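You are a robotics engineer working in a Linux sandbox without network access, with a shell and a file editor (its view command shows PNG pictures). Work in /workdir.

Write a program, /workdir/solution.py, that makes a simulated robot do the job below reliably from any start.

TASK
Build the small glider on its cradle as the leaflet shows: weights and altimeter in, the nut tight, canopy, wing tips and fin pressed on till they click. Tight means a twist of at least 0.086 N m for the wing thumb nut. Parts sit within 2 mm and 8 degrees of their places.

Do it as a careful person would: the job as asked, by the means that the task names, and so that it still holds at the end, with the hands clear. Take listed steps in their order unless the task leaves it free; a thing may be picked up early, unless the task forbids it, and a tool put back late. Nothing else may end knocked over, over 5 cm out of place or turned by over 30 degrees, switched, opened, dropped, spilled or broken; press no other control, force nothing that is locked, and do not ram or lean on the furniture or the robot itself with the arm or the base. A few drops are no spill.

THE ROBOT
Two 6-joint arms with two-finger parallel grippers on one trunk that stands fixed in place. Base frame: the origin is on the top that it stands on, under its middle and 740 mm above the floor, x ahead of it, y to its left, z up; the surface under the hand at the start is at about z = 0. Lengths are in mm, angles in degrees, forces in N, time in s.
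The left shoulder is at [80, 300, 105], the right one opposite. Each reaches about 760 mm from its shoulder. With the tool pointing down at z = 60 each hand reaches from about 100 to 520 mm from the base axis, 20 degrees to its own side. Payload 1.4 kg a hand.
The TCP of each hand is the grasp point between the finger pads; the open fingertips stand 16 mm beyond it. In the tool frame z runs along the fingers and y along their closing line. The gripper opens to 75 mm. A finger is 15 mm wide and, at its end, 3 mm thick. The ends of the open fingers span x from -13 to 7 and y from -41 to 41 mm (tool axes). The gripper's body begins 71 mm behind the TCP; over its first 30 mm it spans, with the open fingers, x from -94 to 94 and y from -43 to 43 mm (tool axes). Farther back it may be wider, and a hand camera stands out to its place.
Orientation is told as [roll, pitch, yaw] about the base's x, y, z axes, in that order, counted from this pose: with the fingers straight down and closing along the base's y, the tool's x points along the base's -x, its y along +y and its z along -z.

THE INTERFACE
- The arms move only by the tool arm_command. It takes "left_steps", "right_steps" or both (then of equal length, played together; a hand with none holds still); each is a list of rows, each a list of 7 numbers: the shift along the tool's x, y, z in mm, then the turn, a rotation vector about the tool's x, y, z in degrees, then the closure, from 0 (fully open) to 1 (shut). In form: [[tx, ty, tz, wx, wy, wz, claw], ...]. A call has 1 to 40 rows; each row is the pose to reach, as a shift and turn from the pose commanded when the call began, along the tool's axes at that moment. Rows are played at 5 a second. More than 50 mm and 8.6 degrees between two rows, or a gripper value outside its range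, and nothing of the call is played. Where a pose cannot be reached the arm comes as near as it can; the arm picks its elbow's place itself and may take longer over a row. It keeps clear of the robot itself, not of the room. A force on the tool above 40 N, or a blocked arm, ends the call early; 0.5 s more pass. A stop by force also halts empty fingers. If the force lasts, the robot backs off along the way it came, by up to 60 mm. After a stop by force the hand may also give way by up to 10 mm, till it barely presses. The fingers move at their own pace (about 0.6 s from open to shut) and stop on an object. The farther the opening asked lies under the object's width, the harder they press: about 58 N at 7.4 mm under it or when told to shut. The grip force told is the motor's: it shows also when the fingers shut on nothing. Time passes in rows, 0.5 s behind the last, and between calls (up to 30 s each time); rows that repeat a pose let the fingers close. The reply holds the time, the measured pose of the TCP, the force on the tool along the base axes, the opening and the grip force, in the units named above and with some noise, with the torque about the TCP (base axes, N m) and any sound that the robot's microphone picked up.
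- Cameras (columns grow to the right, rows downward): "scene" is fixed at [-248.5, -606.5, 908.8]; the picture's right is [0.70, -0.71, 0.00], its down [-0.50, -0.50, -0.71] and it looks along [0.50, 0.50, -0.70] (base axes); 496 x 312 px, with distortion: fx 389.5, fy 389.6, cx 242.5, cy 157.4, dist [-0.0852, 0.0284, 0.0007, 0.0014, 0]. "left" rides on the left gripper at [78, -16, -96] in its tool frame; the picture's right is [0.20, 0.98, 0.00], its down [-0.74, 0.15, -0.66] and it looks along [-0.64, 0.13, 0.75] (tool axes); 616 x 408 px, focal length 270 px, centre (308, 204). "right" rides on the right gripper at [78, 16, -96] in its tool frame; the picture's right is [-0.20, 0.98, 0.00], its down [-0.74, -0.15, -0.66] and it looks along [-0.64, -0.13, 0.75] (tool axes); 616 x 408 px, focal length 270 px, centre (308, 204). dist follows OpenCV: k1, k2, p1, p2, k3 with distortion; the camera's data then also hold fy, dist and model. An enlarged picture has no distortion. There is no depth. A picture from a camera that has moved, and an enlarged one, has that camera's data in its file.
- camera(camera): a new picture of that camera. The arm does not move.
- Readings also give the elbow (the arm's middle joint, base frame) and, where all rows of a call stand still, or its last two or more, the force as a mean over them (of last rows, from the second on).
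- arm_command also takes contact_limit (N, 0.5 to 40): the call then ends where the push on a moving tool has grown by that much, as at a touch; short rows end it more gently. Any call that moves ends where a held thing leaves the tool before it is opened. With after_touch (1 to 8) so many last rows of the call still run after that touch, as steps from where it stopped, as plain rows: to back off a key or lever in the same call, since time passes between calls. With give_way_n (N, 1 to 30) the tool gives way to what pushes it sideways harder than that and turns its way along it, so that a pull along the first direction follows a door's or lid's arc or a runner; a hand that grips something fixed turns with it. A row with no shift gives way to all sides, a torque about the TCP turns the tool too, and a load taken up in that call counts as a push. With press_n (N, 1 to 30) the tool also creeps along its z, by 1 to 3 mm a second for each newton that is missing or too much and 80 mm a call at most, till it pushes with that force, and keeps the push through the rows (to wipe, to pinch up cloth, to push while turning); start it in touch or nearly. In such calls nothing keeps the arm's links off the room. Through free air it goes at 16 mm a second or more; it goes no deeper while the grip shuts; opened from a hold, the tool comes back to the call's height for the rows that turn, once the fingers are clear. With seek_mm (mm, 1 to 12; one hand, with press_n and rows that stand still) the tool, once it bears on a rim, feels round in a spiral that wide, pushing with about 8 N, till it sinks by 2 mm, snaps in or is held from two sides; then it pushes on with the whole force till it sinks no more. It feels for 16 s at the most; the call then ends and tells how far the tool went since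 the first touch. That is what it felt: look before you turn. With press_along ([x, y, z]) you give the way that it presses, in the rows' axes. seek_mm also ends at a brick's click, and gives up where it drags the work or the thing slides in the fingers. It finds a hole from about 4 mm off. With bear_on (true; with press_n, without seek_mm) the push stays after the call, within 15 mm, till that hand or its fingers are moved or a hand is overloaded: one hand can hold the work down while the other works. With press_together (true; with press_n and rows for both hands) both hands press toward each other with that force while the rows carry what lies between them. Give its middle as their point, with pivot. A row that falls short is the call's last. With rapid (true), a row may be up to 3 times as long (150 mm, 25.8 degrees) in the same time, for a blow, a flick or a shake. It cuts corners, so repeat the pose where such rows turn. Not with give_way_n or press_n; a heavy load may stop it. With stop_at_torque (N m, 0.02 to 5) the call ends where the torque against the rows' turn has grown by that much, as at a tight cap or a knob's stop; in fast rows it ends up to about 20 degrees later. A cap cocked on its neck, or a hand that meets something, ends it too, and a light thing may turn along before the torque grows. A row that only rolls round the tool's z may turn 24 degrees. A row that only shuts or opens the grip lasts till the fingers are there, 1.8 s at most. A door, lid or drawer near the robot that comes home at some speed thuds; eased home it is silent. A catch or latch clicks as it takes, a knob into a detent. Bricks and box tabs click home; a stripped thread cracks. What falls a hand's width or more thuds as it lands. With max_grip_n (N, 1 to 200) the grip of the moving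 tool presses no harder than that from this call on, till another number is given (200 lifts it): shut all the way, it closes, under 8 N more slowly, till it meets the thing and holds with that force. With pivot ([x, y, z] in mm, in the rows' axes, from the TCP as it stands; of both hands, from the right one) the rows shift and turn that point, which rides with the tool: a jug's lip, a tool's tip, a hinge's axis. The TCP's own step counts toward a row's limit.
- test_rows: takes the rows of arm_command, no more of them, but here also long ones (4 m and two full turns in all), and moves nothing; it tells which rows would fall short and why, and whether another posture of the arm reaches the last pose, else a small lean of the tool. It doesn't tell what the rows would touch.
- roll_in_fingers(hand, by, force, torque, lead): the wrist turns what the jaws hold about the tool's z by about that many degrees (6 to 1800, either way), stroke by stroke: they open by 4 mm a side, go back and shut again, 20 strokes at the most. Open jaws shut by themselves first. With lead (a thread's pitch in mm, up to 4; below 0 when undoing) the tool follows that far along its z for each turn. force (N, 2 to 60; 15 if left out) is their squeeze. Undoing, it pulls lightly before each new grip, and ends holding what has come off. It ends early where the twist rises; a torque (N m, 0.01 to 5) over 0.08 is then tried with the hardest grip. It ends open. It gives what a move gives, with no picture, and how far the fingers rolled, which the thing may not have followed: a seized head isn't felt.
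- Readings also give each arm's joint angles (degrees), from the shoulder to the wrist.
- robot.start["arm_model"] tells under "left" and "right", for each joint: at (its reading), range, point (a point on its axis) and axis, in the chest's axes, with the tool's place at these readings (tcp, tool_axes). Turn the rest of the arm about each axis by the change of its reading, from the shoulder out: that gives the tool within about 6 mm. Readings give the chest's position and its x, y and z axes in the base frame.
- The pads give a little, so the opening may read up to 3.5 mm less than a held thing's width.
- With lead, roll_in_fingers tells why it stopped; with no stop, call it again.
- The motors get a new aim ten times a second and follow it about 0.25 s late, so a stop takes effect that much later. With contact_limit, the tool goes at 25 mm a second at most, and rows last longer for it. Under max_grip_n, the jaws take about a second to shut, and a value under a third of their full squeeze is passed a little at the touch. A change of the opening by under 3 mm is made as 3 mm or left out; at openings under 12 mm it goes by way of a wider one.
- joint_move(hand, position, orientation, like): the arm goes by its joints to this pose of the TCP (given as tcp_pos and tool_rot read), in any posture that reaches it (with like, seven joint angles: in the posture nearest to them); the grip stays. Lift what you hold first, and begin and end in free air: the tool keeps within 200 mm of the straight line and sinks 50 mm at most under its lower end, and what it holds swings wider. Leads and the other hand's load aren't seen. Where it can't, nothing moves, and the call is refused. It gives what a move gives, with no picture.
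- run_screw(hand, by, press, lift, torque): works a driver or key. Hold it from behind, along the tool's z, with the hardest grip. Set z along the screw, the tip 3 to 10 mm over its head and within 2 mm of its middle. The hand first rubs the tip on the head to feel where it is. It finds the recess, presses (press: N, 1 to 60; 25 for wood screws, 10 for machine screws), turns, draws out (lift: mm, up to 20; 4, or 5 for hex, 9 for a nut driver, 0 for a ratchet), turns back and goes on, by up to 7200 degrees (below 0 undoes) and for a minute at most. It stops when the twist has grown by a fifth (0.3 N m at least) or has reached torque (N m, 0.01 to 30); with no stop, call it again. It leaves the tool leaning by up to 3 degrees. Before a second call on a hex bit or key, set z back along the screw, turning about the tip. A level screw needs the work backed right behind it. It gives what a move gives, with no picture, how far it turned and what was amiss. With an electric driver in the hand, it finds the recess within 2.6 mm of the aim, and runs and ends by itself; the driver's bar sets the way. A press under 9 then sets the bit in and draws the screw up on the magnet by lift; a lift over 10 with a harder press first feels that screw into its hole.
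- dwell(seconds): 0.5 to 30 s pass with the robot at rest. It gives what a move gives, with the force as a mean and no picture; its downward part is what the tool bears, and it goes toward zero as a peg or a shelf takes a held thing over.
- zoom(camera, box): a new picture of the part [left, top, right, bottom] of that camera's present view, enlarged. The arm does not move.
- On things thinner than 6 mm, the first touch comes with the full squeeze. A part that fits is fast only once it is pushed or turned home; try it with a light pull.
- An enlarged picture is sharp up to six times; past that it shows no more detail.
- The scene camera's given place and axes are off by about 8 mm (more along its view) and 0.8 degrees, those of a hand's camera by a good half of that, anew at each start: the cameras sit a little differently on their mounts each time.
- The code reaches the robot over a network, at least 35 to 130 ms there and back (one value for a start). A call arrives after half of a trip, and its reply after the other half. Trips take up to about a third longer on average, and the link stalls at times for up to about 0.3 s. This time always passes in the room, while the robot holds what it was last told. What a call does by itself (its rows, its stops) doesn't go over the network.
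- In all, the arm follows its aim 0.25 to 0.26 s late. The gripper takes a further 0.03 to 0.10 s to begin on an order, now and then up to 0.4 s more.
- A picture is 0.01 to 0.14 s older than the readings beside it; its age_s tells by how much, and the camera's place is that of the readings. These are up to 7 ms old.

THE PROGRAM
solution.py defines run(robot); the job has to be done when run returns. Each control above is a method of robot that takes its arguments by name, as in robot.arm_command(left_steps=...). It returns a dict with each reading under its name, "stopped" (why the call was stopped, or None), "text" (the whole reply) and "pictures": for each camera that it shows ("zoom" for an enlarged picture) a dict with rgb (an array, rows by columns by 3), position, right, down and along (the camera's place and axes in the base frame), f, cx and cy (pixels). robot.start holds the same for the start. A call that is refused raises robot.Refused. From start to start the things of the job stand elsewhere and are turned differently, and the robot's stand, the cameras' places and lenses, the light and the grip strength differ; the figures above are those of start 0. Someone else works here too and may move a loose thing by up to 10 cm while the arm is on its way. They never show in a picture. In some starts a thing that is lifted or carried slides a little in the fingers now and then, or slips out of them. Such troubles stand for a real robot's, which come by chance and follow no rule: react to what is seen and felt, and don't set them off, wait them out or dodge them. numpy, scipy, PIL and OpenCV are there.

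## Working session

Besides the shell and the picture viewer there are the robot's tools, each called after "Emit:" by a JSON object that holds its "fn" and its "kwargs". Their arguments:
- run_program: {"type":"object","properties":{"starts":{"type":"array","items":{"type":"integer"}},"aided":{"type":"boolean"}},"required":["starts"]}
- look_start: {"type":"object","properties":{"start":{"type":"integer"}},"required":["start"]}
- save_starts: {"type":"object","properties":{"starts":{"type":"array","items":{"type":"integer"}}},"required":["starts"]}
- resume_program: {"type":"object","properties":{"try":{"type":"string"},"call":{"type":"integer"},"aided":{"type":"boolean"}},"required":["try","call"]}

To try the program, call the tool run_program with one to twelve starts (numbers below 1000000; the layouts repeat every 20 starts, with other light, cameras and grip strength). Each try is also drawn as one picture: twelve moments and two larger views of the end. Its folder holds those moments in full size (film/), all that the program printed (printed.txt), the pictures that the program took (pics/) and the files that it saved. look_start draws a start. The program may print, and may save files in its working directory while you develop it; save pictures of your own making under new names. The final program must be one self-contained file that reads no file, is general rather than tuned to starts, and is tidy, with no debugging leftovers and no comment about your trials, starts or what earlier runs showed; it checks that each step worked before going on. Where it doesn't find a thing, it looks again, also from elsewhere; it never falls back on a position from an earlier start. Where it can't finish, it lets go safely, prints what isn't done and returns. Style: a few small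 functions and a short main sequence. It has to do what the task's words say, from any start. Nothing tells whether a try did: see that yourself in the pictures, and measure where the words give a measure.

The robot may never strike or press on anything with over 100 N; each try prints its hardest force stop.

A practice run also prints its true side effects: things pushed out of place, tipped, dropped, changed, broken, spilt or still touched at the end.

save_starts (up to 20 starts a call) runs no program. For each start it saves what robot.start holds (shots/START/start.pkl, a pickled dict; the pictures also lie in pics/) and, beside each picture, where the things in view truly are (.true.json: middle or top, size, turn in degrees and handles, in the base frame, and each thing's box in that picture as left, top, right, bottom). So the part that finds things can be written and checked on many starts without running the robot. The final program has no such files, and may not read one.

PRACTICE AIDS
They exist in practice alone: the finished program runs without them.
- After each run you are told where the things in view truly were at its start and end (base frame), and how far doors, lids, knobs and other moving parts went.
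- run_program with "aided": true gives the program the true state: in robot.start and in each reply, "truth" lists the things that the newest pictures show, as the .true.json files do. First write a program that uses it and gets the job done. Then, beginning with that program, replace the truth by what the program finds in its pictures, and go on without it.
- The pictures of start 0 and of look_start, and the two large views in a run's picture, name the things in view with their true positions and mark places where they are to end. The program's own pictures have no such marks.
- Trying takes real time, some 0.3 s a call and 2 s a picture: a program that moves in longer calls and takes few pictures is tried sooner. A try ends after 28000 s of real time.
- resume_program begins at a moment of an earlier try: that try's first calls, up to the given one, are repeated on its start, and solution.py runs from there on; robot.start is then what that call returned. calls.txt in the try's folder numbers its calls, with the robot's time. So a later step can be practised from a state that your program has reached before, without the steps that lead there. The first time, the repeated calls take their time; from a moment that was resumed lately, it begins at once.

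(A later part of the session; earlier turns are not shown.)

```bash
cd /workdir; cat src/a_geom.py src/b_kit.py
```

```text
"""Builds the small glider on its cradle, guided by the two hand cameras.

Lengths are in mm and angles in degrees. Poses are 4x4 matrices in the frame of the rigging board: its origin lies on
the table under the middle of the fuselage, x runs to the tail and z up. A step is a shift and a rotation vector.
"""
import itertools
from dataclasses import dataclass

import cv2
import numpy as np
from numpy.linalg import inv, norm
from scipy.spatial import ConvexHull
from scipy.spatial.transform import Rotation

X, Y, Z = np.eye(3)
STILL = np.zeros(6)


class Setback(Exception):
    """Something did not go as planned; the step has to be taken up again."""


# ------------------------------------------------------------------------------------------------------------- poses

def unit(v):
    return v / np.maximum(norm(v, axis=-1, keepdims=True), 1e-12)


def pose(shift=(0, 0, 0), turn=(0, 0, 0)):
    shift, turn = np.broadcast_arrays(np.array(shift, float), np.array(turn, float))
    T = np.tile(np.eye(4), shift.shape[:-1] + (1, 1))
    T[..., :3, :3] = Rotation.from_rotvec(np.radians(turn).reshape(-1, 3)).as_matrix().reshape(turn.shape + (3,))
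    T[..., :3, 3] = shift
    return T


def turned(axis, angle):
    return pose(turn=np.multiply.outer(angle, axis))


def frame(origin, x, y, z):
    T = pose(origin)
    T[:3, :3] = Rotation.from_matrix(np.transpose([x, y, z])).as_matrix()
    return T


def raised(T, height):
    return pose(np.multiply.outer(height, Z)) @ T


def apply(T, points):
    return points @ np.swapaxes(T[..., :3, :3], -1, -2) + T[..., None, :3, 3]


def nudged(T, step):
    """The pose after a step along the outer axes, turned about its own origin."""
    out = pose(turn=step[..., 3:]) @ T
    out[..., :3, 3] = T[..., :3, 3] + step[..., :3]
    return out


def step_between(A, B):
    R = B[..., :3, :3] @ np.swapaxes(A[..., :3, :3], -1, -2)
    turn = np.degrees(Rotation.from_matrix(R.reshape(-1, 3, 3)).as_rotvec()).reshape(R.shape[:-1])
    return np.concatenate([B[..., :3, 3] - A[..., :3, 3], turn], -1)


def spread(shift, turn):
    return np.repeat([shift, turn], 3).astype(float)


# ------------------------------------------------------------------------------------------------------------ shapes

HUES = dict(red=(0, 13, 0.4), orange=(19, 13, 0.5), brass=(43, 14, 0.4), tan=(33, 16, 0.25), yellow=(50, 14, 0.4),
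            green=(120, 25, 0.3), teal=(176, 16, 0.25), blue=(220, 22, 0.3))  # hue, half width, least saturation
COLOURS = ["line", "plain", "printed", "dark", *HUES]


class Solid:
    """The convex hull of some points, grown by a fillet. Only the edges of exact solids are matched in pictures."""

    def __init__(self, points, colour, fillet=0.0, exact=True):
        self.points, self.colour, self.fillet = np.array(points, float), colour, fillet
        hull = ConvexHull(self.points)
        normals = hull.equations[:, :3]
        self.planes = np.unique(hull.equations.round(5), axis=0) - [0, 0, 0, fillet]
        self.edges = [(*np.delete(face, k), normals[i], normals[j])
                      for i, face in enumerate(hull.simplices) for k, j in enumerate(hull.neighbors[i])
                      if i < j and normals[i] @ normals[j] < 0.99995]
        self.exact = exact
        self.low, self.high = self.points.min(0) - fillet, self.points.max(0) + fillet
        self.corners = self.points + 0.8 * fillet * np.sign(self.points - (self.low + self.high) / 2)
        self.faces = hull.simplices

    def skin(self, spacing):
        """Points all over the surface."""
        points = [self.corners]
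        for face in self.corners[self.faces]:
            n = int(np.ptp(face, axis=0).max() / spacing) + 1
            points.append(np.array([(i, j, n - i - j) for i in range(n + 1) for j in range(n + 1 - i)]) @ face / n)
        points = np.vstack(points)
        return points[np.unique((points / spacing).round(), axis=0, return_index=True)[1]]


class Mark:
    """A line on an upper face: the rim of a hole or a change of colour."""
    colour, fillet, exact, planes = "line", 0.0, True, None

    def __init__(self, points, closed=True):
        self.points = np.array(points, float)
        self.edges = [(i, (i + 1) % len(points), Z, Z) for i in range(len(points) - (not closed))]


class Shape:
    def __init__(self, pieces):
        rows = [(p.points[a], p.points[b], n, m, p.fillet, COLOURS.index(p.colour), p.exact)
                for p in pieces for a, b, n, m in p.edges]
        self.a, self.b, self.n1, self.n2, self.fillet, self.colour, self.exact = map(np.array, zip(*rows))
        self.crease = (((self.n1 * self.n2).sum(1) < 0.8) & (self.fillet < 0.9)) | (self.colour == 0)
        self.solids = [p for p in pieces if p.planes is not None]
        self.corners = np.vstack([p.corners for p in self.solids])
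        self.low, self.high = self.corners.min(0), self.corners.max(0)
        self.middle = (self.low + self.high) / 2

    def distance(self, points, reach):
        """How far the points lie outside the shape, up to the reach."""
        out = np.full(points.shape[:-1], float(reach))
        near = ((points > self.low - reach) & (points < self.high + reach)).all(-1)
        points, found = points[near], out[near]
        for solid in self.solids if len(points) else ():
            i = np.flatnonzero(((points > solid.low - reach) & (points < solid.high + reach)).all(1))
            found[i] = np.minimum(found[i], (points[i] @ solid.planes[:, :3].T + solid.planes[:, 3]).max(1))
        out[near] = found
        return out

    def hides(self, eye, points, margin):
        """Which points lie behind the shape, grown by the margin, as seen from the eye."""
        hidden = np.zeros(len(points), bool)
        lengths, rays = norm(points - eye, axis=1), unit(points - eye)
        to = np.array([(p.low + p.high) / 2 for p in self.solids]) - eye
        radii = np.array([norm(p.high - p.low) / 2 for p in self.solids]) + 2 * abs(margin)
        along = rays @ to.T
        near = ((to ** 2).sum(1) - along ** 2 < radii ** 2) & (along - radii < lengths[:, None])
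        for k in np.flatnonzero(near.any(0)):
            i, planes = np.flatnonzero(near[:, k] & ~hidden), self.solids[k].planes
            slope = rays[i] @ planes[:, :3].T
            t = -(planes[:, :3] @ eye + planes[:, 3] - margin) / np.where(abs(slope) < 1e-9, 1e-9, slope)
            enter, leave = np.where(slope < 0, t, 0).max(1), np.where(slope < 0, np.inf, t).min(1)
            hidden[i] = enter < np.minimum(leave, lengths[i])
        return hidden

    def outline(self, eye, spacing):
        """Points along the edges that face the eye, about so many radians apart."""
        a, b = self.a, self.b
        ray = (a + b) / 2 - eye
        facing1, facing2 = -(self.n1 * unit(ray)).sum(1), -(self.n2 * unit(ray)).sum(1)
        rim = (facing1 > 0) != (facing2 > 0)
        mirroring = (self.colour == COLOURS.index("teal")) & (np.maximum(facing1, facing2) < 0.3)
        shown = self.exact & ((rim & ~mirroring) | ((facing1 > 0) & self.crease))
        side = np.cross(b - a, ray)
        count = np.minimum(norm(side, axis=1) / (ray ** 2).sum(1) / spacing, 150) * shown
        total = np.cumsum(count)
        marks = np.arange(0.5, total[-1])
        e = np.searchsorted(total, marks)
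        t = (total[e] - marks) / count[e]
        mean, side = unit(self.n1 + self.n2)[e], unit(side)[e]
        side *= np.sign((side * mean).sum(1) + 1e-9)[:, None]
        point = a[e] + t[:, None] * (b - a)[e] + self.fillet[e, None] * np.where(rim[e, None], side, mean)
        return dict(point=point, along=unit(b - a)[e], out=side, colour=self.colour[e], rim=rim[e])


def box(x, y, z, colour, fillet=0.3, exact=True):
    return Solid(list(itertools.product(*[(min(v) + fillet, max(v) - fillet) for v in (x, y, z)])), colour, fillet, exact)


def ring(x, y, z, radius, count=24):
    angles = np.arange(count) * 2 * np.pi / count
    return np.c_[x + radius * np.cos(angles), y + radius * np.sin(angles), np.full(count, z)]


def drum(height, radius, colour, fillet=0.2):
    return Solid(np.r_[ring(0, 0, fillet, radius - fillet), ring(0, 0, height - fillet, radius - fillet)], colour, fillet)


def pin(x, y, foot, top, radius):
    levels = (foot, radius), (top - 1.1 * radius, radius), (top, 0.45 * radius)
    return Solid(np.vstack([ring(x, y, z, r, 12) for z, r in levels]), "plain")


def mirrored(points):
    return [(x, side * y, z) for x, y, z in points for side in (1, -1)]


def oblong(x, y, z):
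    return Mark([(x[0], y[0], z), (x[1], y[0], z), (x[1], y[1], z), (x[0], y[1], z)])


# ----------------------------------------------------------------------------------------------------------- the kit

BOARD_X, BOARD_Y, BOARD_TOP = (-205, 325), (-470, 530), 9.0


def floor_height(points):
    x, y = points[..., 0], points[..., 1]
    return BOARD_TOP * ((x > BOARD_X[0]) & (x < BOARD_X[1]) & (y > BOARD_Y[0]) & (y < BOARD_Y[1]))


def board_shape():
    pieces = [box((-193.2, -181.1), (-11.9, 11.9), (9, 45.6), "blue"), box((181.4, 192.4), (-7.7, 7.7), (9, 55.7), "blue"),
              oblong(BOARD_X, BOARD_Y, BOARD_TOP), box((-156, -114), (-275, -265), (9, 19), "tan", exact=False),
              box((-142, -128), (-117, -103), (9, 19), "tan", exact=False)]
    for x, floor, top, inner in (((-144.3, -126.2), 34, 47, 15.6), ((-38.9, -20.8), 34, 47, 15.6), ((109.5, 127.7), 51, 58, 5.1)):
        pieces.append(box(x, (-29.85, 29.85), (9, floor), "blue"))
        pieces += [box(x, (side * inner, side * 29.85), (floor, top), "blue") for side in (1, -1)]
    for side, tip in ((1, 330.2), (-1, -345.2)):
        pieces += [box((-59.9, -20.2), (side * 152.1, side * 175.7), (9, 74), "blue"),
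                   box((45, 115), -265 + side * np.array([105, 115]), (9, 23), "tan"),
                   box((25, 95), 220 + side * np.array([40, 50]), (9, 23), "tan"),
                   box((-87, -43), (tip - 8, tip + 8), (9, 19), "tan", exact=False),
                   box((-72, -46), tip + side * np.array([70, 78]), (9, 44), "tan", exact=False)]
    return Shape(pieces)


def leaflet_shape():
    return Shape([Solid([(x, y, z) for y in (105, 525) for x, z in ((130, 9), (322, 9), (255, 276), (235, 276))], "printed", exact=False)])


def fuselage_shape():
    body = [(-70.45, 12.5, 35.5), (-70.45, 12.5, 72.8), (-9.1, 12.5, 72.8), (-12.1, 12.5, 35.5), (28.15, 12.5, 49.35), (28.15, 12.5, 60.1)]
    nose = [(-154.5, 12.5, 35.5), (-154.5, 12.5, 59.5), (-178.5, 4.5, 48.5), (-178.5, 4.5, 44.5)]
    boom = np.r_[ring(54.6, 0, 29.6, 3.35, 16), ring(54.6, 0, 134.6, 3.35, 16)][:, ::-1]
    return Shape([box((-149.65, -76.6), (-10.56, 10.56), (52, 56), "tan", 0.7), oblong((-105.4, -82.8), (-6.2, 6.2), 56),
                  Mark(ring(-137.1, 0, 56, 6.35)), Mark(ring(-119.2, 0, 56, 6.35)),
                  box((-156, -69), (-14, 14), (34, 52), "plain", 1.5, exact=False),
                  Solid(mirrored(body), "plain", 1.5), Solid(mirrored(nose), "plain", 1.5, exact=False), Solid(boom, "dark"),
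                  pin(-34, 0, 74.3, 95.25, 2.5), pin(-56, 0, 74.3, 81.35, 2), box((131.65, 180), (-9, 9), (57.1, 60.7), "dark"),
                  pin(143.6, 0, 60.7, 71.2, 2), pin(167.6, 0, 60.7, 71.2, 2)])


def wing_shape():
    profile = [(-29, 0), (-29, 1.9), (-22, 6.3), (-10, 7.45), (8, 5.95), (29, 0.8), (29, 0)]
    pieces = [box((-29, 29), (-16, 16), (0, 7.35), "plain"), Mark(ring(-16, 0, 7.35, 2.38)), Mark(ring(6, 0, 7.35, 2.87))]
    for side in (1, -1):
        pieces += [Solid([(x, side * y, z) for x, z in profile for y in (16, 155.8)], "yellow"),
                   box((-29, 29), (side * 155.8, side * 180), (0, 4.2), "plain")]
        pieces += [pin(x, side * 168.1, 4.2, 11.4, 2) for x in (-13, 13)]
        pieces += [Mark([(x, side * y, z + 0.05) for x, z in profile[1:-1]], closed=False) for y in (100, 117.8)]
    return Shape(pieces)


def tip_shape(colour, side):
    root = [(-28, 1.75), (27.3, 1.75), (-25, 6.4), (-12, 9.55), (27.3, 2.95)]
    end = [(-8.1, 34), (25.4, 34), (-6.1, 36.85), (1.9, 38.75), (25.4, 35.2)]
    blade = [(x, side * y, z) for y, section in ((11.35, root), (94.9, end)) for x, z in section]
    return Shape([box((-28, 28), (-side * 11.5, side * 11.35), (0, 8.45), colour), Solid(blade, colour),
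                  Mark(ring(13, 0, 8.45, 2.33)), Mark(ring(-13, 0, 8.45, 2.33))])


def tailplane_shape():
    plate = mirrored([(x, y, z) for x, y in ((-24, 9.9), (-4.1, 80), (24, 80)) for z in (0, 2.6)])
    return Shape([Solid(plate, "yellow"), Mark(ring(12, 0, 2.6, 2.3)), Mark(ring(-12, 0, 2.6, 2.3))])


def fin_shape():
    blade = mirrored([(-23.9, 1.43, 8.8), (23.7, 1.43, 8.8), (6.1, 1.43, 67.7), (28.75, 1.43, 67.7)])
    return Shape([box((-24, 24), (-6.5, 6.5), (0, 8.8), "orange"), Solid(blade, "orange")])


def canopy_shape():
    profile = [(-39, 1.5), (39, 1.5), (-39, 7.5), (-24, 18), (-5, 20.5), (39, 20)]
    return Shape([Solid(mirrored([(x, 12.5, z) for x, z in profile]), "teal", 1.5)])


def finger_shape(side):
    """A finger in the tool's frame, with its inner face at y = 0."""
    sections = [(16, -6.5, 5.3, 5.3, 2.7), (-13.2, -28.2, 9.2, 7.7, 6), (-50, -58, 1.2, 9.2, 20), (-66, -94, 2, 9.2, 25)]
    rings = [[(back, 0, z), (front, 0, z), (back, side * thick, z), (outer, side * thick, z)] for z, back, front, outer, thick in sections]
    return Shape([Solid(a + b, "dark", exact=k < 2) for k, (a, b) in enumerate(zip(rings, rings[1:]))])


FINGERS = {side: finger_shape(side) for side in (1, -1)}
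HAND_BODY = Shape([box((-94, 10), (-45, 45), (-101, -68), "dark", exact=False),
                   box((-80, -8), (-36, 36), (-215, -101), "dark", exact=False)])


@dataclass
class Grasp:
    tool: np.ndarray  # the tool's pose in the thing's frame
    width: float
    cost: float


def pinches(point, closing, approach, width, most_lean=40, cants=(0,), depths=(4,), cost=0.0):
    """Grasps that reach as far as the point. They lean about the closing line, or cant it against the thing."""
    grasps = []
    for side, lean, cant, depth in itertools.product((1, -1), range(-most_lean, most_lean + 1, 5), cants, depths):
        back = depth * np.cos(np.radians(lean)) + 6 * abs(np.sin(np.radians(lean)))
        place = frame(point - back * approach, np.cross(side * closing, approach), side * closing, approach)
        tool = place @ turned(X, cant) @ turned(Y, lean) @ pose((0.6, 0, depth - 16))
        price = cost + (lean / 25) ** 2 + (cant / 8) ** 2 + (max(depths) - depth) / 3
        grasps.append(Grasp(tool, width * np.cos(np.radians(cant)), price))
    return grasps


@dataclass(eq=False)
class Thing:
    name: str
    shape: Shape
    pose: np.ndarray = None
    slack: np.ndarray = None  # how far it may have left that pose, as a step
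    colour: str = None
    grasps: list = ()
    twins: np.ndarray = None  # the moves of its own frame that leave it looking the same
    rests: list = ()  # the ways it can lie, as turns from upright
    seat: np.ndarray = None  # its place in the frame of the thing that carries it
    carrier: "Thing" = None
    entry: float = 0.0  # how far above its seat it first meets its hole or pins
    drop: float = 0.0  # how far above its seat it is let go
    clicks: bool = False
    sighting: tuple = None  # the last picture in which it was found

    def lying(self, rest, place, yaw):
        """Its pose when it lies on the board or the table with its middle over the place."""
        T = turned(Z, yaw) @ rest @ pose(-self.shape.middle)
        return pose((*place[:2], floor_height(place) - apply(T, self.shape.corners)[:, 2].min())) @ T

    @property
    def middle(self):
        return apply(self.pose, self.shape.middle[None])[0]

    @property
    def goal(self):
        return self.carrier.pose @ self.seat


LYING = np.array([1.5, 1.5, 0.15, 0.2, 0.2, 3.0])
MOUNTED = np.array([0.6, 0.6, 0.3, 0.4, 0.2, 0.3])
HELD = spread(0.7, 1.5)


def twins(height, count, flips=True):
    turns = turned(Z, np.arange(count) * 360 / count)
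    return np.concatenate([turns, turns @ pose((0, 0, height), 180 * X)]) if flips else turns


def make_kit():
    """The fixtures, and the parts in the leaflet's order. Parts that stand loose have no pose until they are found."""
    fuselage = Thing("fuselage", fuselage_shape(), pose(), MOUNTED)
    fixtures = [Thing("board", board_shape(), pose(), STILL), Thing("leaflet", leaflet_shape(), pose(), STILL), fuselage]
    upright, on_side, on_end, alone = pose(), turned(X, 90), turned(Y, 90), pose()[None]

    def part(name, colour, shape, grasps, seat, entry, home=None, carrier=fuselage, rests=(upright,), twins=alone, **more):
        home = None if home is None else pose(home)
        return Thing(name, shape, home, LYING, colour, grasps, twins, rests, pose(seat), carrier, entry, **more)

    def weight(name, x):
        grasps = pinches(15 * Z, Y, -Z, 12, 55, depths=(4, 1.5))
        return part(name, "brass", Shape([drum(26, 5.9, "brass", 0.5)]), grasps, (x, 0, 39), 17,
                    rests=(upright, on_end), twins=twins(26, 24), drop=5)

    def tip(colour, side, y):
        return part(colour + " wing tip", colour, tip_shape(colour, side), pinches(1.2 * Z, X, -Z, 56, 25),
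                    (0, side * 168.1, 4.2), 7.2, (-65.1, y, 19.1), wing, clicks=True)

    altimeter = part("altimeter", "red", Shape([box((-11.1, 11.1), (-5.7, 5.7), (0, 26), "red", 0.7)]),
                     pinches(15 * Z, Y, -Z, 11.4, 55) + pinches(15 * Z, X, -Z, 22.2, 55, cost=1), (-94.1, 0, 39), 17,
                     rests=(upright, on_side, on_end), twins=twins(26, 2), drop=5)
    canopy = part("canopy", "teal", canopy_shape(), pinches(6 * Z, Y, -Z, 28), (-113.1, 0, 52), 14, clicks=True)
    wing = part("wing", "yellow", wing_shape(), pinches(1.2 * Z, X, -Z, 58, 30), (-40, 0, 74.3), 21, (80, -265, 23))
    washer = part("washer", "dark", Shape([drum(5.05, 11.05, "dark"), Mark(ring(0, 0, 5.05, 2.85))]),
                  pinches(0.2 * Z, Y, -Z, 22, 30), (-34, 0, 81.65), 13.6, (-135.1, -110, 19.05), twins=twins(5.05, 24), drop=2)
    nut = part("nut", "orange", Shape([drum(12, 12.1, "orange"), Mark(ring(0, 0, 12, 2.75))]),
               pinches(2 * Z, Y, -Z, 24, 30), (-34, 0, 86.7), 8.5, twins=twins(12, 24))
    tailplane = part("tailplane", "yellow", tailplane_shape(), pinches(-3 * Z, X, -Z, 48, 35, cants=range(-16, 17, 4)),
                     (155.6, 0, 60.7), 10.5, (60, 220, 23), drop=3)
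    fin = part("fin", "orange", fin_shape(), pinches(18 * Z, Y, -Z, 2.9, 50), (155.6, 0, 63.3), 7.9,
               (-135.1, -269.9, 19), clicks=True)
    return fixtures, [weight("front weight", -137.1), weight("rear weight", -119.2), altimeter, canopy, wing, washer, nut,
                      tip("green", 1, 330.2), tip("red", -1, -345.2), tailplane, fin]
```

```bash
cd /workdir; cat src/c_pic.py src/d_arm.py
```

```text
# ---------------------------------------------------------------------------------------------------------- pictures

class Picture:
    def __init__(self, data, grey=None):
        self.f, self.centre = data["f"], np.array([data["cx"], data["cy"]]) - 0.5
        self.read = frame(data["position"], data["right"], data["down"], data["along"])
        self.rgb, self.size = data["rgb"], np.array(data["rgb"].shape[1::-1])
        smooth = cv2.GaussianBlur(self.rgb.astype(np.float32), (0, 0), 0.7)
        self.log = np.log(smooth + 30)
        self.grey = self.white_balance(smooth) if grey is None else grey
        hue, saturation, value = cv2.split(cv2.cvtColor(smooth / self.grey, cv2.COLOR_RGB2HSV))
        masks = [np.ones_like(hue)] * 3 + [np.clip((0.75 - value) / 0.2, 0, 1)]
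        for middle, width, least in HUES.values():
            off = abs((hue - middle + 180) % 360 - 180)
            masks.append(np.clip((width - off) / 6 + 0.5, 0, 1) * np.clip((saturation - least) / 0.15 + 0.5, 0, 1) * (value > 0.15))
        self.masks = np.array(masks)

    @staticmethod
    def white_balance(smooth):
        pixels = smooth[::4, ::4].reshape(-1, 3)
        top = pixels.max(1)
        dull = (pixels.min(1) > 0.6 * top) & (top >= np.percentile(top, 40))
        return np.median(pixels[dull] if dull.any() else pixels, axis=0) + 1

    def project(self, points):
        return points[..., :2] / np.maximum(points[..., 2:], 1.0) * self.f + self.centre

    def ray(self, uv):
        return unit(np.r_[(uv - self.centre) / self.f, 1])

    def inside(self, uv, border=4):
        return ((uv > border) & (uv < self.size - 1 - border)).all(-1)

    def lookup(self, maps, colour, uv):
        u, v = np.moveaxis(np.clip(np.rint(uv), 0, self.size - 1).astype(int), -1, 0)
        return maps[colour, v, u]

    def silhouette(self, solids, T):
        """The pixels that solids cover at a pose in the camera's frame."""
        canvas = np.zeros(self.size[::-1], np.uint8)
        for solid in solids:
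            corners = apply(T, solid.corners)
            if corners[:, 2].min() > 8:
                hull = cv2.convexHull(np.clip(self.project(corners) * 8, -1e5, 1e5).round().astype(np.int32))
                cv2.fillConvexPoly(canvas, hull, 1, shift=3)
        return canvas

    def edges_near(self, uv, normal, colour, reach):
        """Offsets and strengths of the picture's edges along each normal."""
        steps = np.arange(-reach - 2, reach + 3.0)
        line = uv[:, None] + steps[:, None] * normal[:, None]
        across = normal[:, None, ::-1] * [1, -1]
        profile = sum(cv2.remap(self.log, (line + k * across).astype(np.float32), None, cv2.INTER_LINEAR,
                                borderMode=cv2.BORDER_REPLICATE) for k in (-1.5, 0, 1.5)) / 3
        slope = norm(profile[:, 2:] - profile[:, :-2], axis=2)
        before, here, after = slope[:, :-2], slope[:, 1:-1], slope[:, 2:]
        offset = steps[2:-2] + np.clip((after - before) / np.maximum(2 * (2 * here - before - after), 1e-6), -0.5, 0.5)
        strength = np.maximum(here - 0.035, 0)
        strength = strength / (strength + 0.1) * ((here > before) & (here >= after))
        own = self.lookup(self.masks, colour[:, None], line[:, 2:-2] - 2.5 * normal[:, None])
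        return offset, strength * (0.2 + 0.8 * own)


def visible_edges(picture, camera, shape, T, blockers, spacing=6):
    """Samples of a shape's visible edges. 'pull' tells how a shift of each moves it across its edge in the picture."""
    s = shape.outline((inv(T) @ camera)[:3, 3], spacing / picture.f)
    local, view = s["point"], inv(camera) @ T
    s["point"], s["seen"] = apply(T, local), apply(view, local)
    s["uv"] = picture.project(s["seen"])
    keep = np.flatnonzero((s["seen"][:, 2] > 30) & (s["seen"][:, 2] < 650) & picture.inside(s["uv"]))
    for other, U, margin in [(shape, T, -0.15), *blockers]:
        if len(keep):
            V = inv(U)
            keep = keep[~other.hides((V @ camera)[:3, 3], apply(V, s["point"][keep]), margin)]
    s = {key: values[keep] for key, values in s.items()}
    along, out = (picture.project(s["seen"] + 0.2 * s[key] @ view[:3, :3].T) - s["uv"] for key in ("along", "out"))
    normal = unit(along[:, ::-1] * [1, -1])
    s["normal"] = normal * np.where((normal * out).sum(1) < 0, -1, 1)[:, None]
    s["scale"] = picture.f / s["seen"][:, 2]
    deeper = -(s["normal"] * s["seen"][:, :2]).sum(1) / s["seen"][:, 2]
    s["pull"] = np.c_[s["normal"], deeper] * s["scale"][:, None] @ camera[:3, :3].T
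    return s


def sensitivity(samples, T):
    """How a step of the pose T moves the samples across their edges."""
    return np.c_[samples["pull"], np.radians(np.cross(samples["point"] - T[:3, 3], samples["pull"]))]


def match(offset, strength, expected, sigma):
    """A soft choice among the edges on each normal: their mean offset, and how sure that match is."""
    weight = strength * np.exp(-0.5 * ((offset - expected[:, None]) / sigma[:, None]) ** 2)
    total = weight.sum(1)
    return (weight * offset).sum(1) / (total + 1e-12), total / (total + 0.15)


def hunt(picture, camera, covariance, points, colours):
    """The camera pose, drawn from a wide prior, that puts the points on the borders of their colours."""
    borders = np.zeros_like(picture.masks)
    for colour in np.unique(colours):
        mask = cv2.medianBlur((picture.masks[colour] > 0.5).astype(np.uint8), 3)
        borders[colour] = sum(cv2.distanceTransform(m, cv2.DIST_L2, 3) for m in (mask, 1 - mask))
    random, mean, prior = np.random.default_rng(0), STILL, inv(covariance)
    chosen = random.permutation(len(points))[:250]
    points, colours = points[chosen], colours[chosen]
    for count, cap in zip((6000, 2000, 1500, *[800] * 7), (40, 30, 25, 20, 15, 12, 9, 7, 5, 4)):
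        steps = random.multivariate_normal(mean, covariance, count)
        uv = picture.project(apply(inv(nudged(camera, steps)), points))
        cost = np.minimum(picture.lookup(borders, colours, uv) / cap, 1)
        shaded = (picture.lookup(picture.masks, COLOURS.index("dark"), uv) > 0.5) & (colours != COLOURS.index("dark"))
        cost = np.where(picture.inside(uv), np.where(shaded, np.minimum(cost, 0.7), cost), 0.7).mean(1)
        best = steps[np.argsort(cost + 0.002 * (steps @ prior * steps).sum(1))[:50]]
        mean, covariance = best[:25].mean(0), 1.3 * np.cov(best.T) + 0.03 * covariance
    return nudged(camera, mean)


def fit(pictures, camera, covariance, things, blockers, levels, start=None, held=None, places=None):
    """Fits the camera's pose and the things' poses to the edges in pictures taken from one place.

    The held thing and the blockers ride with the camera. Returns the camera's pose and its covariance, and the
    poses of the things.
    """
    count = 6 + 6 * len(things)
    prior = np.diag(1 / np.maximum(np.concatenate([np.ones(6)] + [t.slack for t in things]), 0.01) ** 2)
    prior[:6, :6] = inv(covariance)
    x = np.zeros(count)
    x[:6] = 0 if start is None else step_between(camera, start)
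    for k, (thing, T) in enumerate(zip(things, places or ()), 1):
        x[6 * k:6 * k + 6] = step_between(thing.pose, camera @ inv(start) @ T if thing is held else T)

    def poses():
        eye = nudged(camera, x[:6])
        ride = eye @ inv(camera)
        return eye, ride, [(ride if t is held else np.eye(4)) @ nudged(t.pose, d) for t, d in zip(things, x[6:].reshape(-1, 6))]

    for level in levels:
        eye, ride, places = poses()
        batches = []
        for picture, (k, thing) in itertools.product(pictures, enumerate(things)):
            others = [(t.shape, T, 0.0) for t, T in zip(things, places) if t is not thing]
            s = visible_edges(picture, eye, thing.shape, places[k], others + [(b, ride @ U, m) for b, U, m in blockers])
            if len(s["uv"]):
                J = np.zeros((len(s["uv"]), count))
                J[:, :6], J[:, 6 + 6 * k:12 + 6 * k] = -sensitivity(s, eye) * (thing is not held), sensitivity(s, places[k])
                sigma = np.clip(level * s["scale"], 0.8, 12)
                edges = picture.edges_near(s["uv"], s["normal"], s["colour"], int(2.5 * sigma.max()) + 1)
                batches.append((J, *edges, sigma, sigma ** 2 + (0.3 * s["scale"]) ** 2))
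        change, hessian = np.zeros(count), prior
        for _ in range(5):
            hessian, gradient = prior.copy(), -prior @ x
            for J, offset, strength, sigma, variance in batches:
                residual, sure = match(offset, strength, J @ change, sigma)
                hessian += J.T @ (J * (sure / variance)[:, None])
                gradient += J.T @ (residual * sure / variance)
            change = np.linalg.solve(hessian, gradient)
        x += change
    eye, _, places = poses()
    return eye, inv(hessian)[:6, :6], places


def agreement(pictures, camera, shape, T, blockers):
    """The share of a shape's outline that the pictures show where it should be, and the number of samples."""
    found = []
    for picture in pictures:
        s = visible_edges(picture, camera, shape, T, blockers, spacing=3)
        if len(s["uv"]):
            sigma = np.maximum(0.4 * s["scale"], 1.0)
            offset, strength = picture.edges_near(s["uv"], s["normal"], s["colour"], int(2 * sigma.max()) + 1)
            near = (strength * (abs(offset) < 1.5 * sigma[:, None])).max(1)
            found += list(np.minimum(near / 0.35, 1)[s["rim"]])
    return np.mean(found or [0.0]), len(found)


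# ---------------------------------------------------------------------------------------------------------- the arms

SHOULDER, UPPER_ARM, FOREARM, FOREARM_BEND, WRIST = 20.0, 264.0, 252.25, 13.76, 74.0
TOOL = pose(turn=180 * Y) @ pose((44, 0, 166.3))
LOWEST, HIGHEST = np.array([-145, -88, 22, -88, 2, -118]), np.array([145, 118, 175, 88, 178, 118])
STIFFNESS = np.radians([80, 80, 80, 10, 10, 10]) * 1000  # N mm per degree
SHAKE = np.array([0.6, 0, 1, -1, 1, 0.8])  # frees the joints from their friction while the tool nearly keeps its place
OPEN = 75.0


def forward(q):
    """The tool's pose for joint angles, from the arm's base axis at the height of its shoulder."""
    slopes = np.radians(np.cumsum(q[..., 1:4], -1) - [0, FOREARM_BEND, 0])
    links = np.array([UPPER_ARM, FOREARM, WRIST])
    wrist = np.multiply.outer(SHOULDER + np.sin(slopes) @ links, X) + np.multiply.outer(np.cos(slopes) @ links, Z)
    pitch = np.multiply.outer(q[..., 1:4].sum(-1) - 180, Y)
    return turned(Z, q[..., 0]) @ pose(wrist, pitch) @ turned(X, 90 - q[..., 4]) @ turned(Z, -q[..., 5]) @ TOOL


def inverse(T):
    """The joint angles for a pose of the tool; not numbers where the arm is too short."""
    W = T @ inv(TOOL)
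    bearing = np.degrees(np.arctan2(W[..., 1, 3], W[..., 0, 3]))
    W = turned(Z, -bearing) @ W
    pitch = np.arctan2(W[..., 0, 2], W[..., 2, 2])
    roll, yaw = np.arcsin(np.clip(-W[..., 1, 2], -1, 1)), np.arctan2(W[..., 1, 0], W[..., 1, 1])
    r, z = W[..., 0, 3] - SHOULDER + WRIST * np.sin(pitch), W[..., 2, 3] + WRIST * np.cos(pitch)
    cosine = (r * r + z * z - UPPER_ARM ** 2 - FOREARM ** 2) / (2 * UPPER_ARM * FOREARM)
    bend = np.arccos(np.where(abs(cosine) < 1, cosine, np.nan))
    shoulder = np.degrees(np.arctan2(r, z) - np.arctan2(FOREARM * np.sin(bend), UPPER_ARM + FOREARM * np.cos(bend)))
    elbow = np.degrees(bend) + FOREARM_BEND
    return np.stack([bearing, shoulder, elbow, 180 + np.degrees(pitch) - shoulder - elbow,
                     90 - np.degrees(roll), -np.degrees(yaw)], -1)


def joint_room(q):
    """How far the joints are from their nearest stop."""
    return np.nan_to_num(np.minimum(q - LOWEST, HIGHEST - q).min(-1), nan=-99)


def as_pose(step):
    return pose(step[..., :3], step[..., 3:])


class Calibration:
    """A Kalman filter on what lies between an arm's readings and the truth on the board."""
    OFFSETS, SAG, STAND, FLANGE, LOCAL = slice(0, 6), slice(6, 10), slice(10, 16), slice(16, 22), slice(22, 28)
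    LOCAL_SPREAD = spread(0.8, 0.3)

    def __init__(self, stand, stand_spread):
        self.x = np.zeros(28)
        self.x[self.STAND] = stand
        self.P = np.diag(np.r_[[2.5] * 6, [2] * 4, stand_spread, spread(1.5, 0.5), self.LOCAL_SPREAD] ** 2)
        self.last = np.zeros(6)

    @classmethod
    def bending(cls, q, x):
        slopes = np.sin(np.radians(np.cumsum(q[..., 1:4], -1) - [0, FOREARM_BEND, 0]))
        loads = np.stack([0.6 * slopes[..., 0] + 0.4 * slopes[..., 1], slopes[..., 1] - 1 + 0.3 * slopes[..., 2],
                          slopes[..., 2], np.cos(np.radians(q[..., 4]))], -1)
        return x[..., cls.OFFSETS] + (x[..., cls.SAG] * loads) @ np.eye(6)[1:5]

    def tool(self, q, x=None):
        x = self.x if x is None else x
        return as_pose(x[..., self.STAND]) @ forward(q + self.bending(q, x)) @ as_pose(x[..., self.FLANGE] + x[..., self.LOCAL])

    def joints(self, T):
        q = inverse(inv(as_pose(self.x[self.STAND])) @ T @ inv(as_pose(self.x[self.FLANGE] + self.x[self.LOCAL])))
        return q - self.bending(q - self.bending(q, self.x), self.x)

    def jacobian(self, q, mount):
        return step_between(self.tool(q) @ mount, self.tool(q, self.x + 0.01 * np.eye(28)) @ mount).T / 0.01

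    def predict(self, q, mount):
        """The camera's pose and its covariance. The local error is forgotten as the arm moves on."""
        keep = np.ones(28)
        keep[self.LOCAL] = kept = 0.95 * np.exp(-norm(q - self.last) / 25)
        self.x, self.P, self.last = self.x * keep, self.P * np.outer(keep, keep), q
        self.P[self.LOCAL, self.LOCAL] += np.diag((1 - kept ** 2) * self.LOCAL_SPREAD ** 2)
        H = self.jacobian(q, mount)
        return self.tool(q) @ mount, H @ self.P @ H.T

    def correct(self, q, mount, camera, covariance):
        start = self.x
        for _ in range(3):
            H = self.jacobian(q, mount)
            S = H @ self.P @ H.T
            gain = self.P @ H.T @ inv(S)
            self.x = start + gain @ (step_between(self.tool(q) @ mount, camera) + H @ (self.x - start))
        self.P = self.P - gain @ (S - covariance) @ gain.T


class Arm:
    def __init__(self, robot, side):
        self.robot, self.side, self.sign = robot, side, 1 if side == "left" else -1
        model = robot.start["arm_model"][side]
        self.base = pose(np.r_[model["point"][0][:2], model["point"][1][2]] + robot.start["chest position"])
        self.calibration = None
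        self.held = self.grip = None
        self.opening = OPEN
        self.note(robot.start)
        self.aim = self.q
        self.mount = self.read_mount = inv(self.base @ self.read) @ Picture(robot.start["pictures"][side]).read

    def note(self, reply):
        self.reply = reply
        turn = Rotation.from_euler("xyz", reply[self.side + "_tool_rot"], degrees=True).as_rotvec(degrees=True)
        self.read = inv(self.base) @ pose(reply[self.side + "_tcp_pos"], turn) @ turned(Y, 180)
        self.q = inverse(self.read)
        self.gap, self.force = reply[self.side + "_finger_gap"], np.array(reply[self.side + "_force"])

    @property
    def tool(self):
        return self.calibration.tool(self.q)

    def joints(self, T):
        return self.calibration.joints(T)

    def jump(self, q):
        """Goes by the joints, which also makes the commanded pose known."""
        T = self.base @ forward(q) @ turned(Y, 180)
        angles = Rotation.from_matrix(T[:3, :3]).as_euler("xyz", degrees=True)
        self.note(self.robot.joint_move(hand=self.side, position=T[:3, 3].tolist(), orientation=angles.tolist()))
        self.aim = q

    def play(self, path, opening=None, **options):
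        """Commands the joint angles of the path, a row for each."""
        self.opening = self.opening if opening is None else opening
        path = np.array(path)
        if joint_room(path).min() < -1:
            raise Setback("the arm cannot reach there")
        for first in range(0, len(path), 20):
            rows = step_between(np.eye(4), inv(forward(self.aim)) @ forward(path[first:first + 20]))
            rows = np.c_[rows, np.full(len(rows), 1 - self.opening / OPEN)]
            self.note(self.robot.arm_command(**{self.side + "_steps": rows.tolist()}, **options))
            self.aim = path[first + len(rows) - 1]
            if self.reply["stopped"]:
                self.aim = self.q
                raise Setback(self.reply["stopped"])

    def route(self, *points, pace=1.0):
        """Rows from the present aim through the given joint angles, eased in and out."""
        points = np.array([self.aim, *points])
        fine = np.vstack([np.linspace(a, b, 12) for a, b in zip(points, points[1:])])
        steps = step_between(forward(fine[:-1]), forward(fine[1:]))
        way = np.r_[0, np.cumsum(np.maximum(norm(steps[:, :3], axis=1) / 40, norm(steps[:, 3:], axis=1) / 7.5) + 1e-6)] / pace
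        speeds = np.minimum(np.minimum(ramp := np.arange(1, int(way[-1]) + 4), ramp[::-1]) / 2.5, 1)
        marks = np.cumsum(speeds) / speeds.sum() * way[-1]
        return np.transpose([np.interp(marks, way, angles) for angles in fine.T])

    def fingers(self, tool, margin):
        parts = [(shape, tool @ pose(side * self.gap / 2 * Y), margin) for side, shape in FINGERS.items()]
        return parts + [(HAND_BODY, tool, margin)]
```

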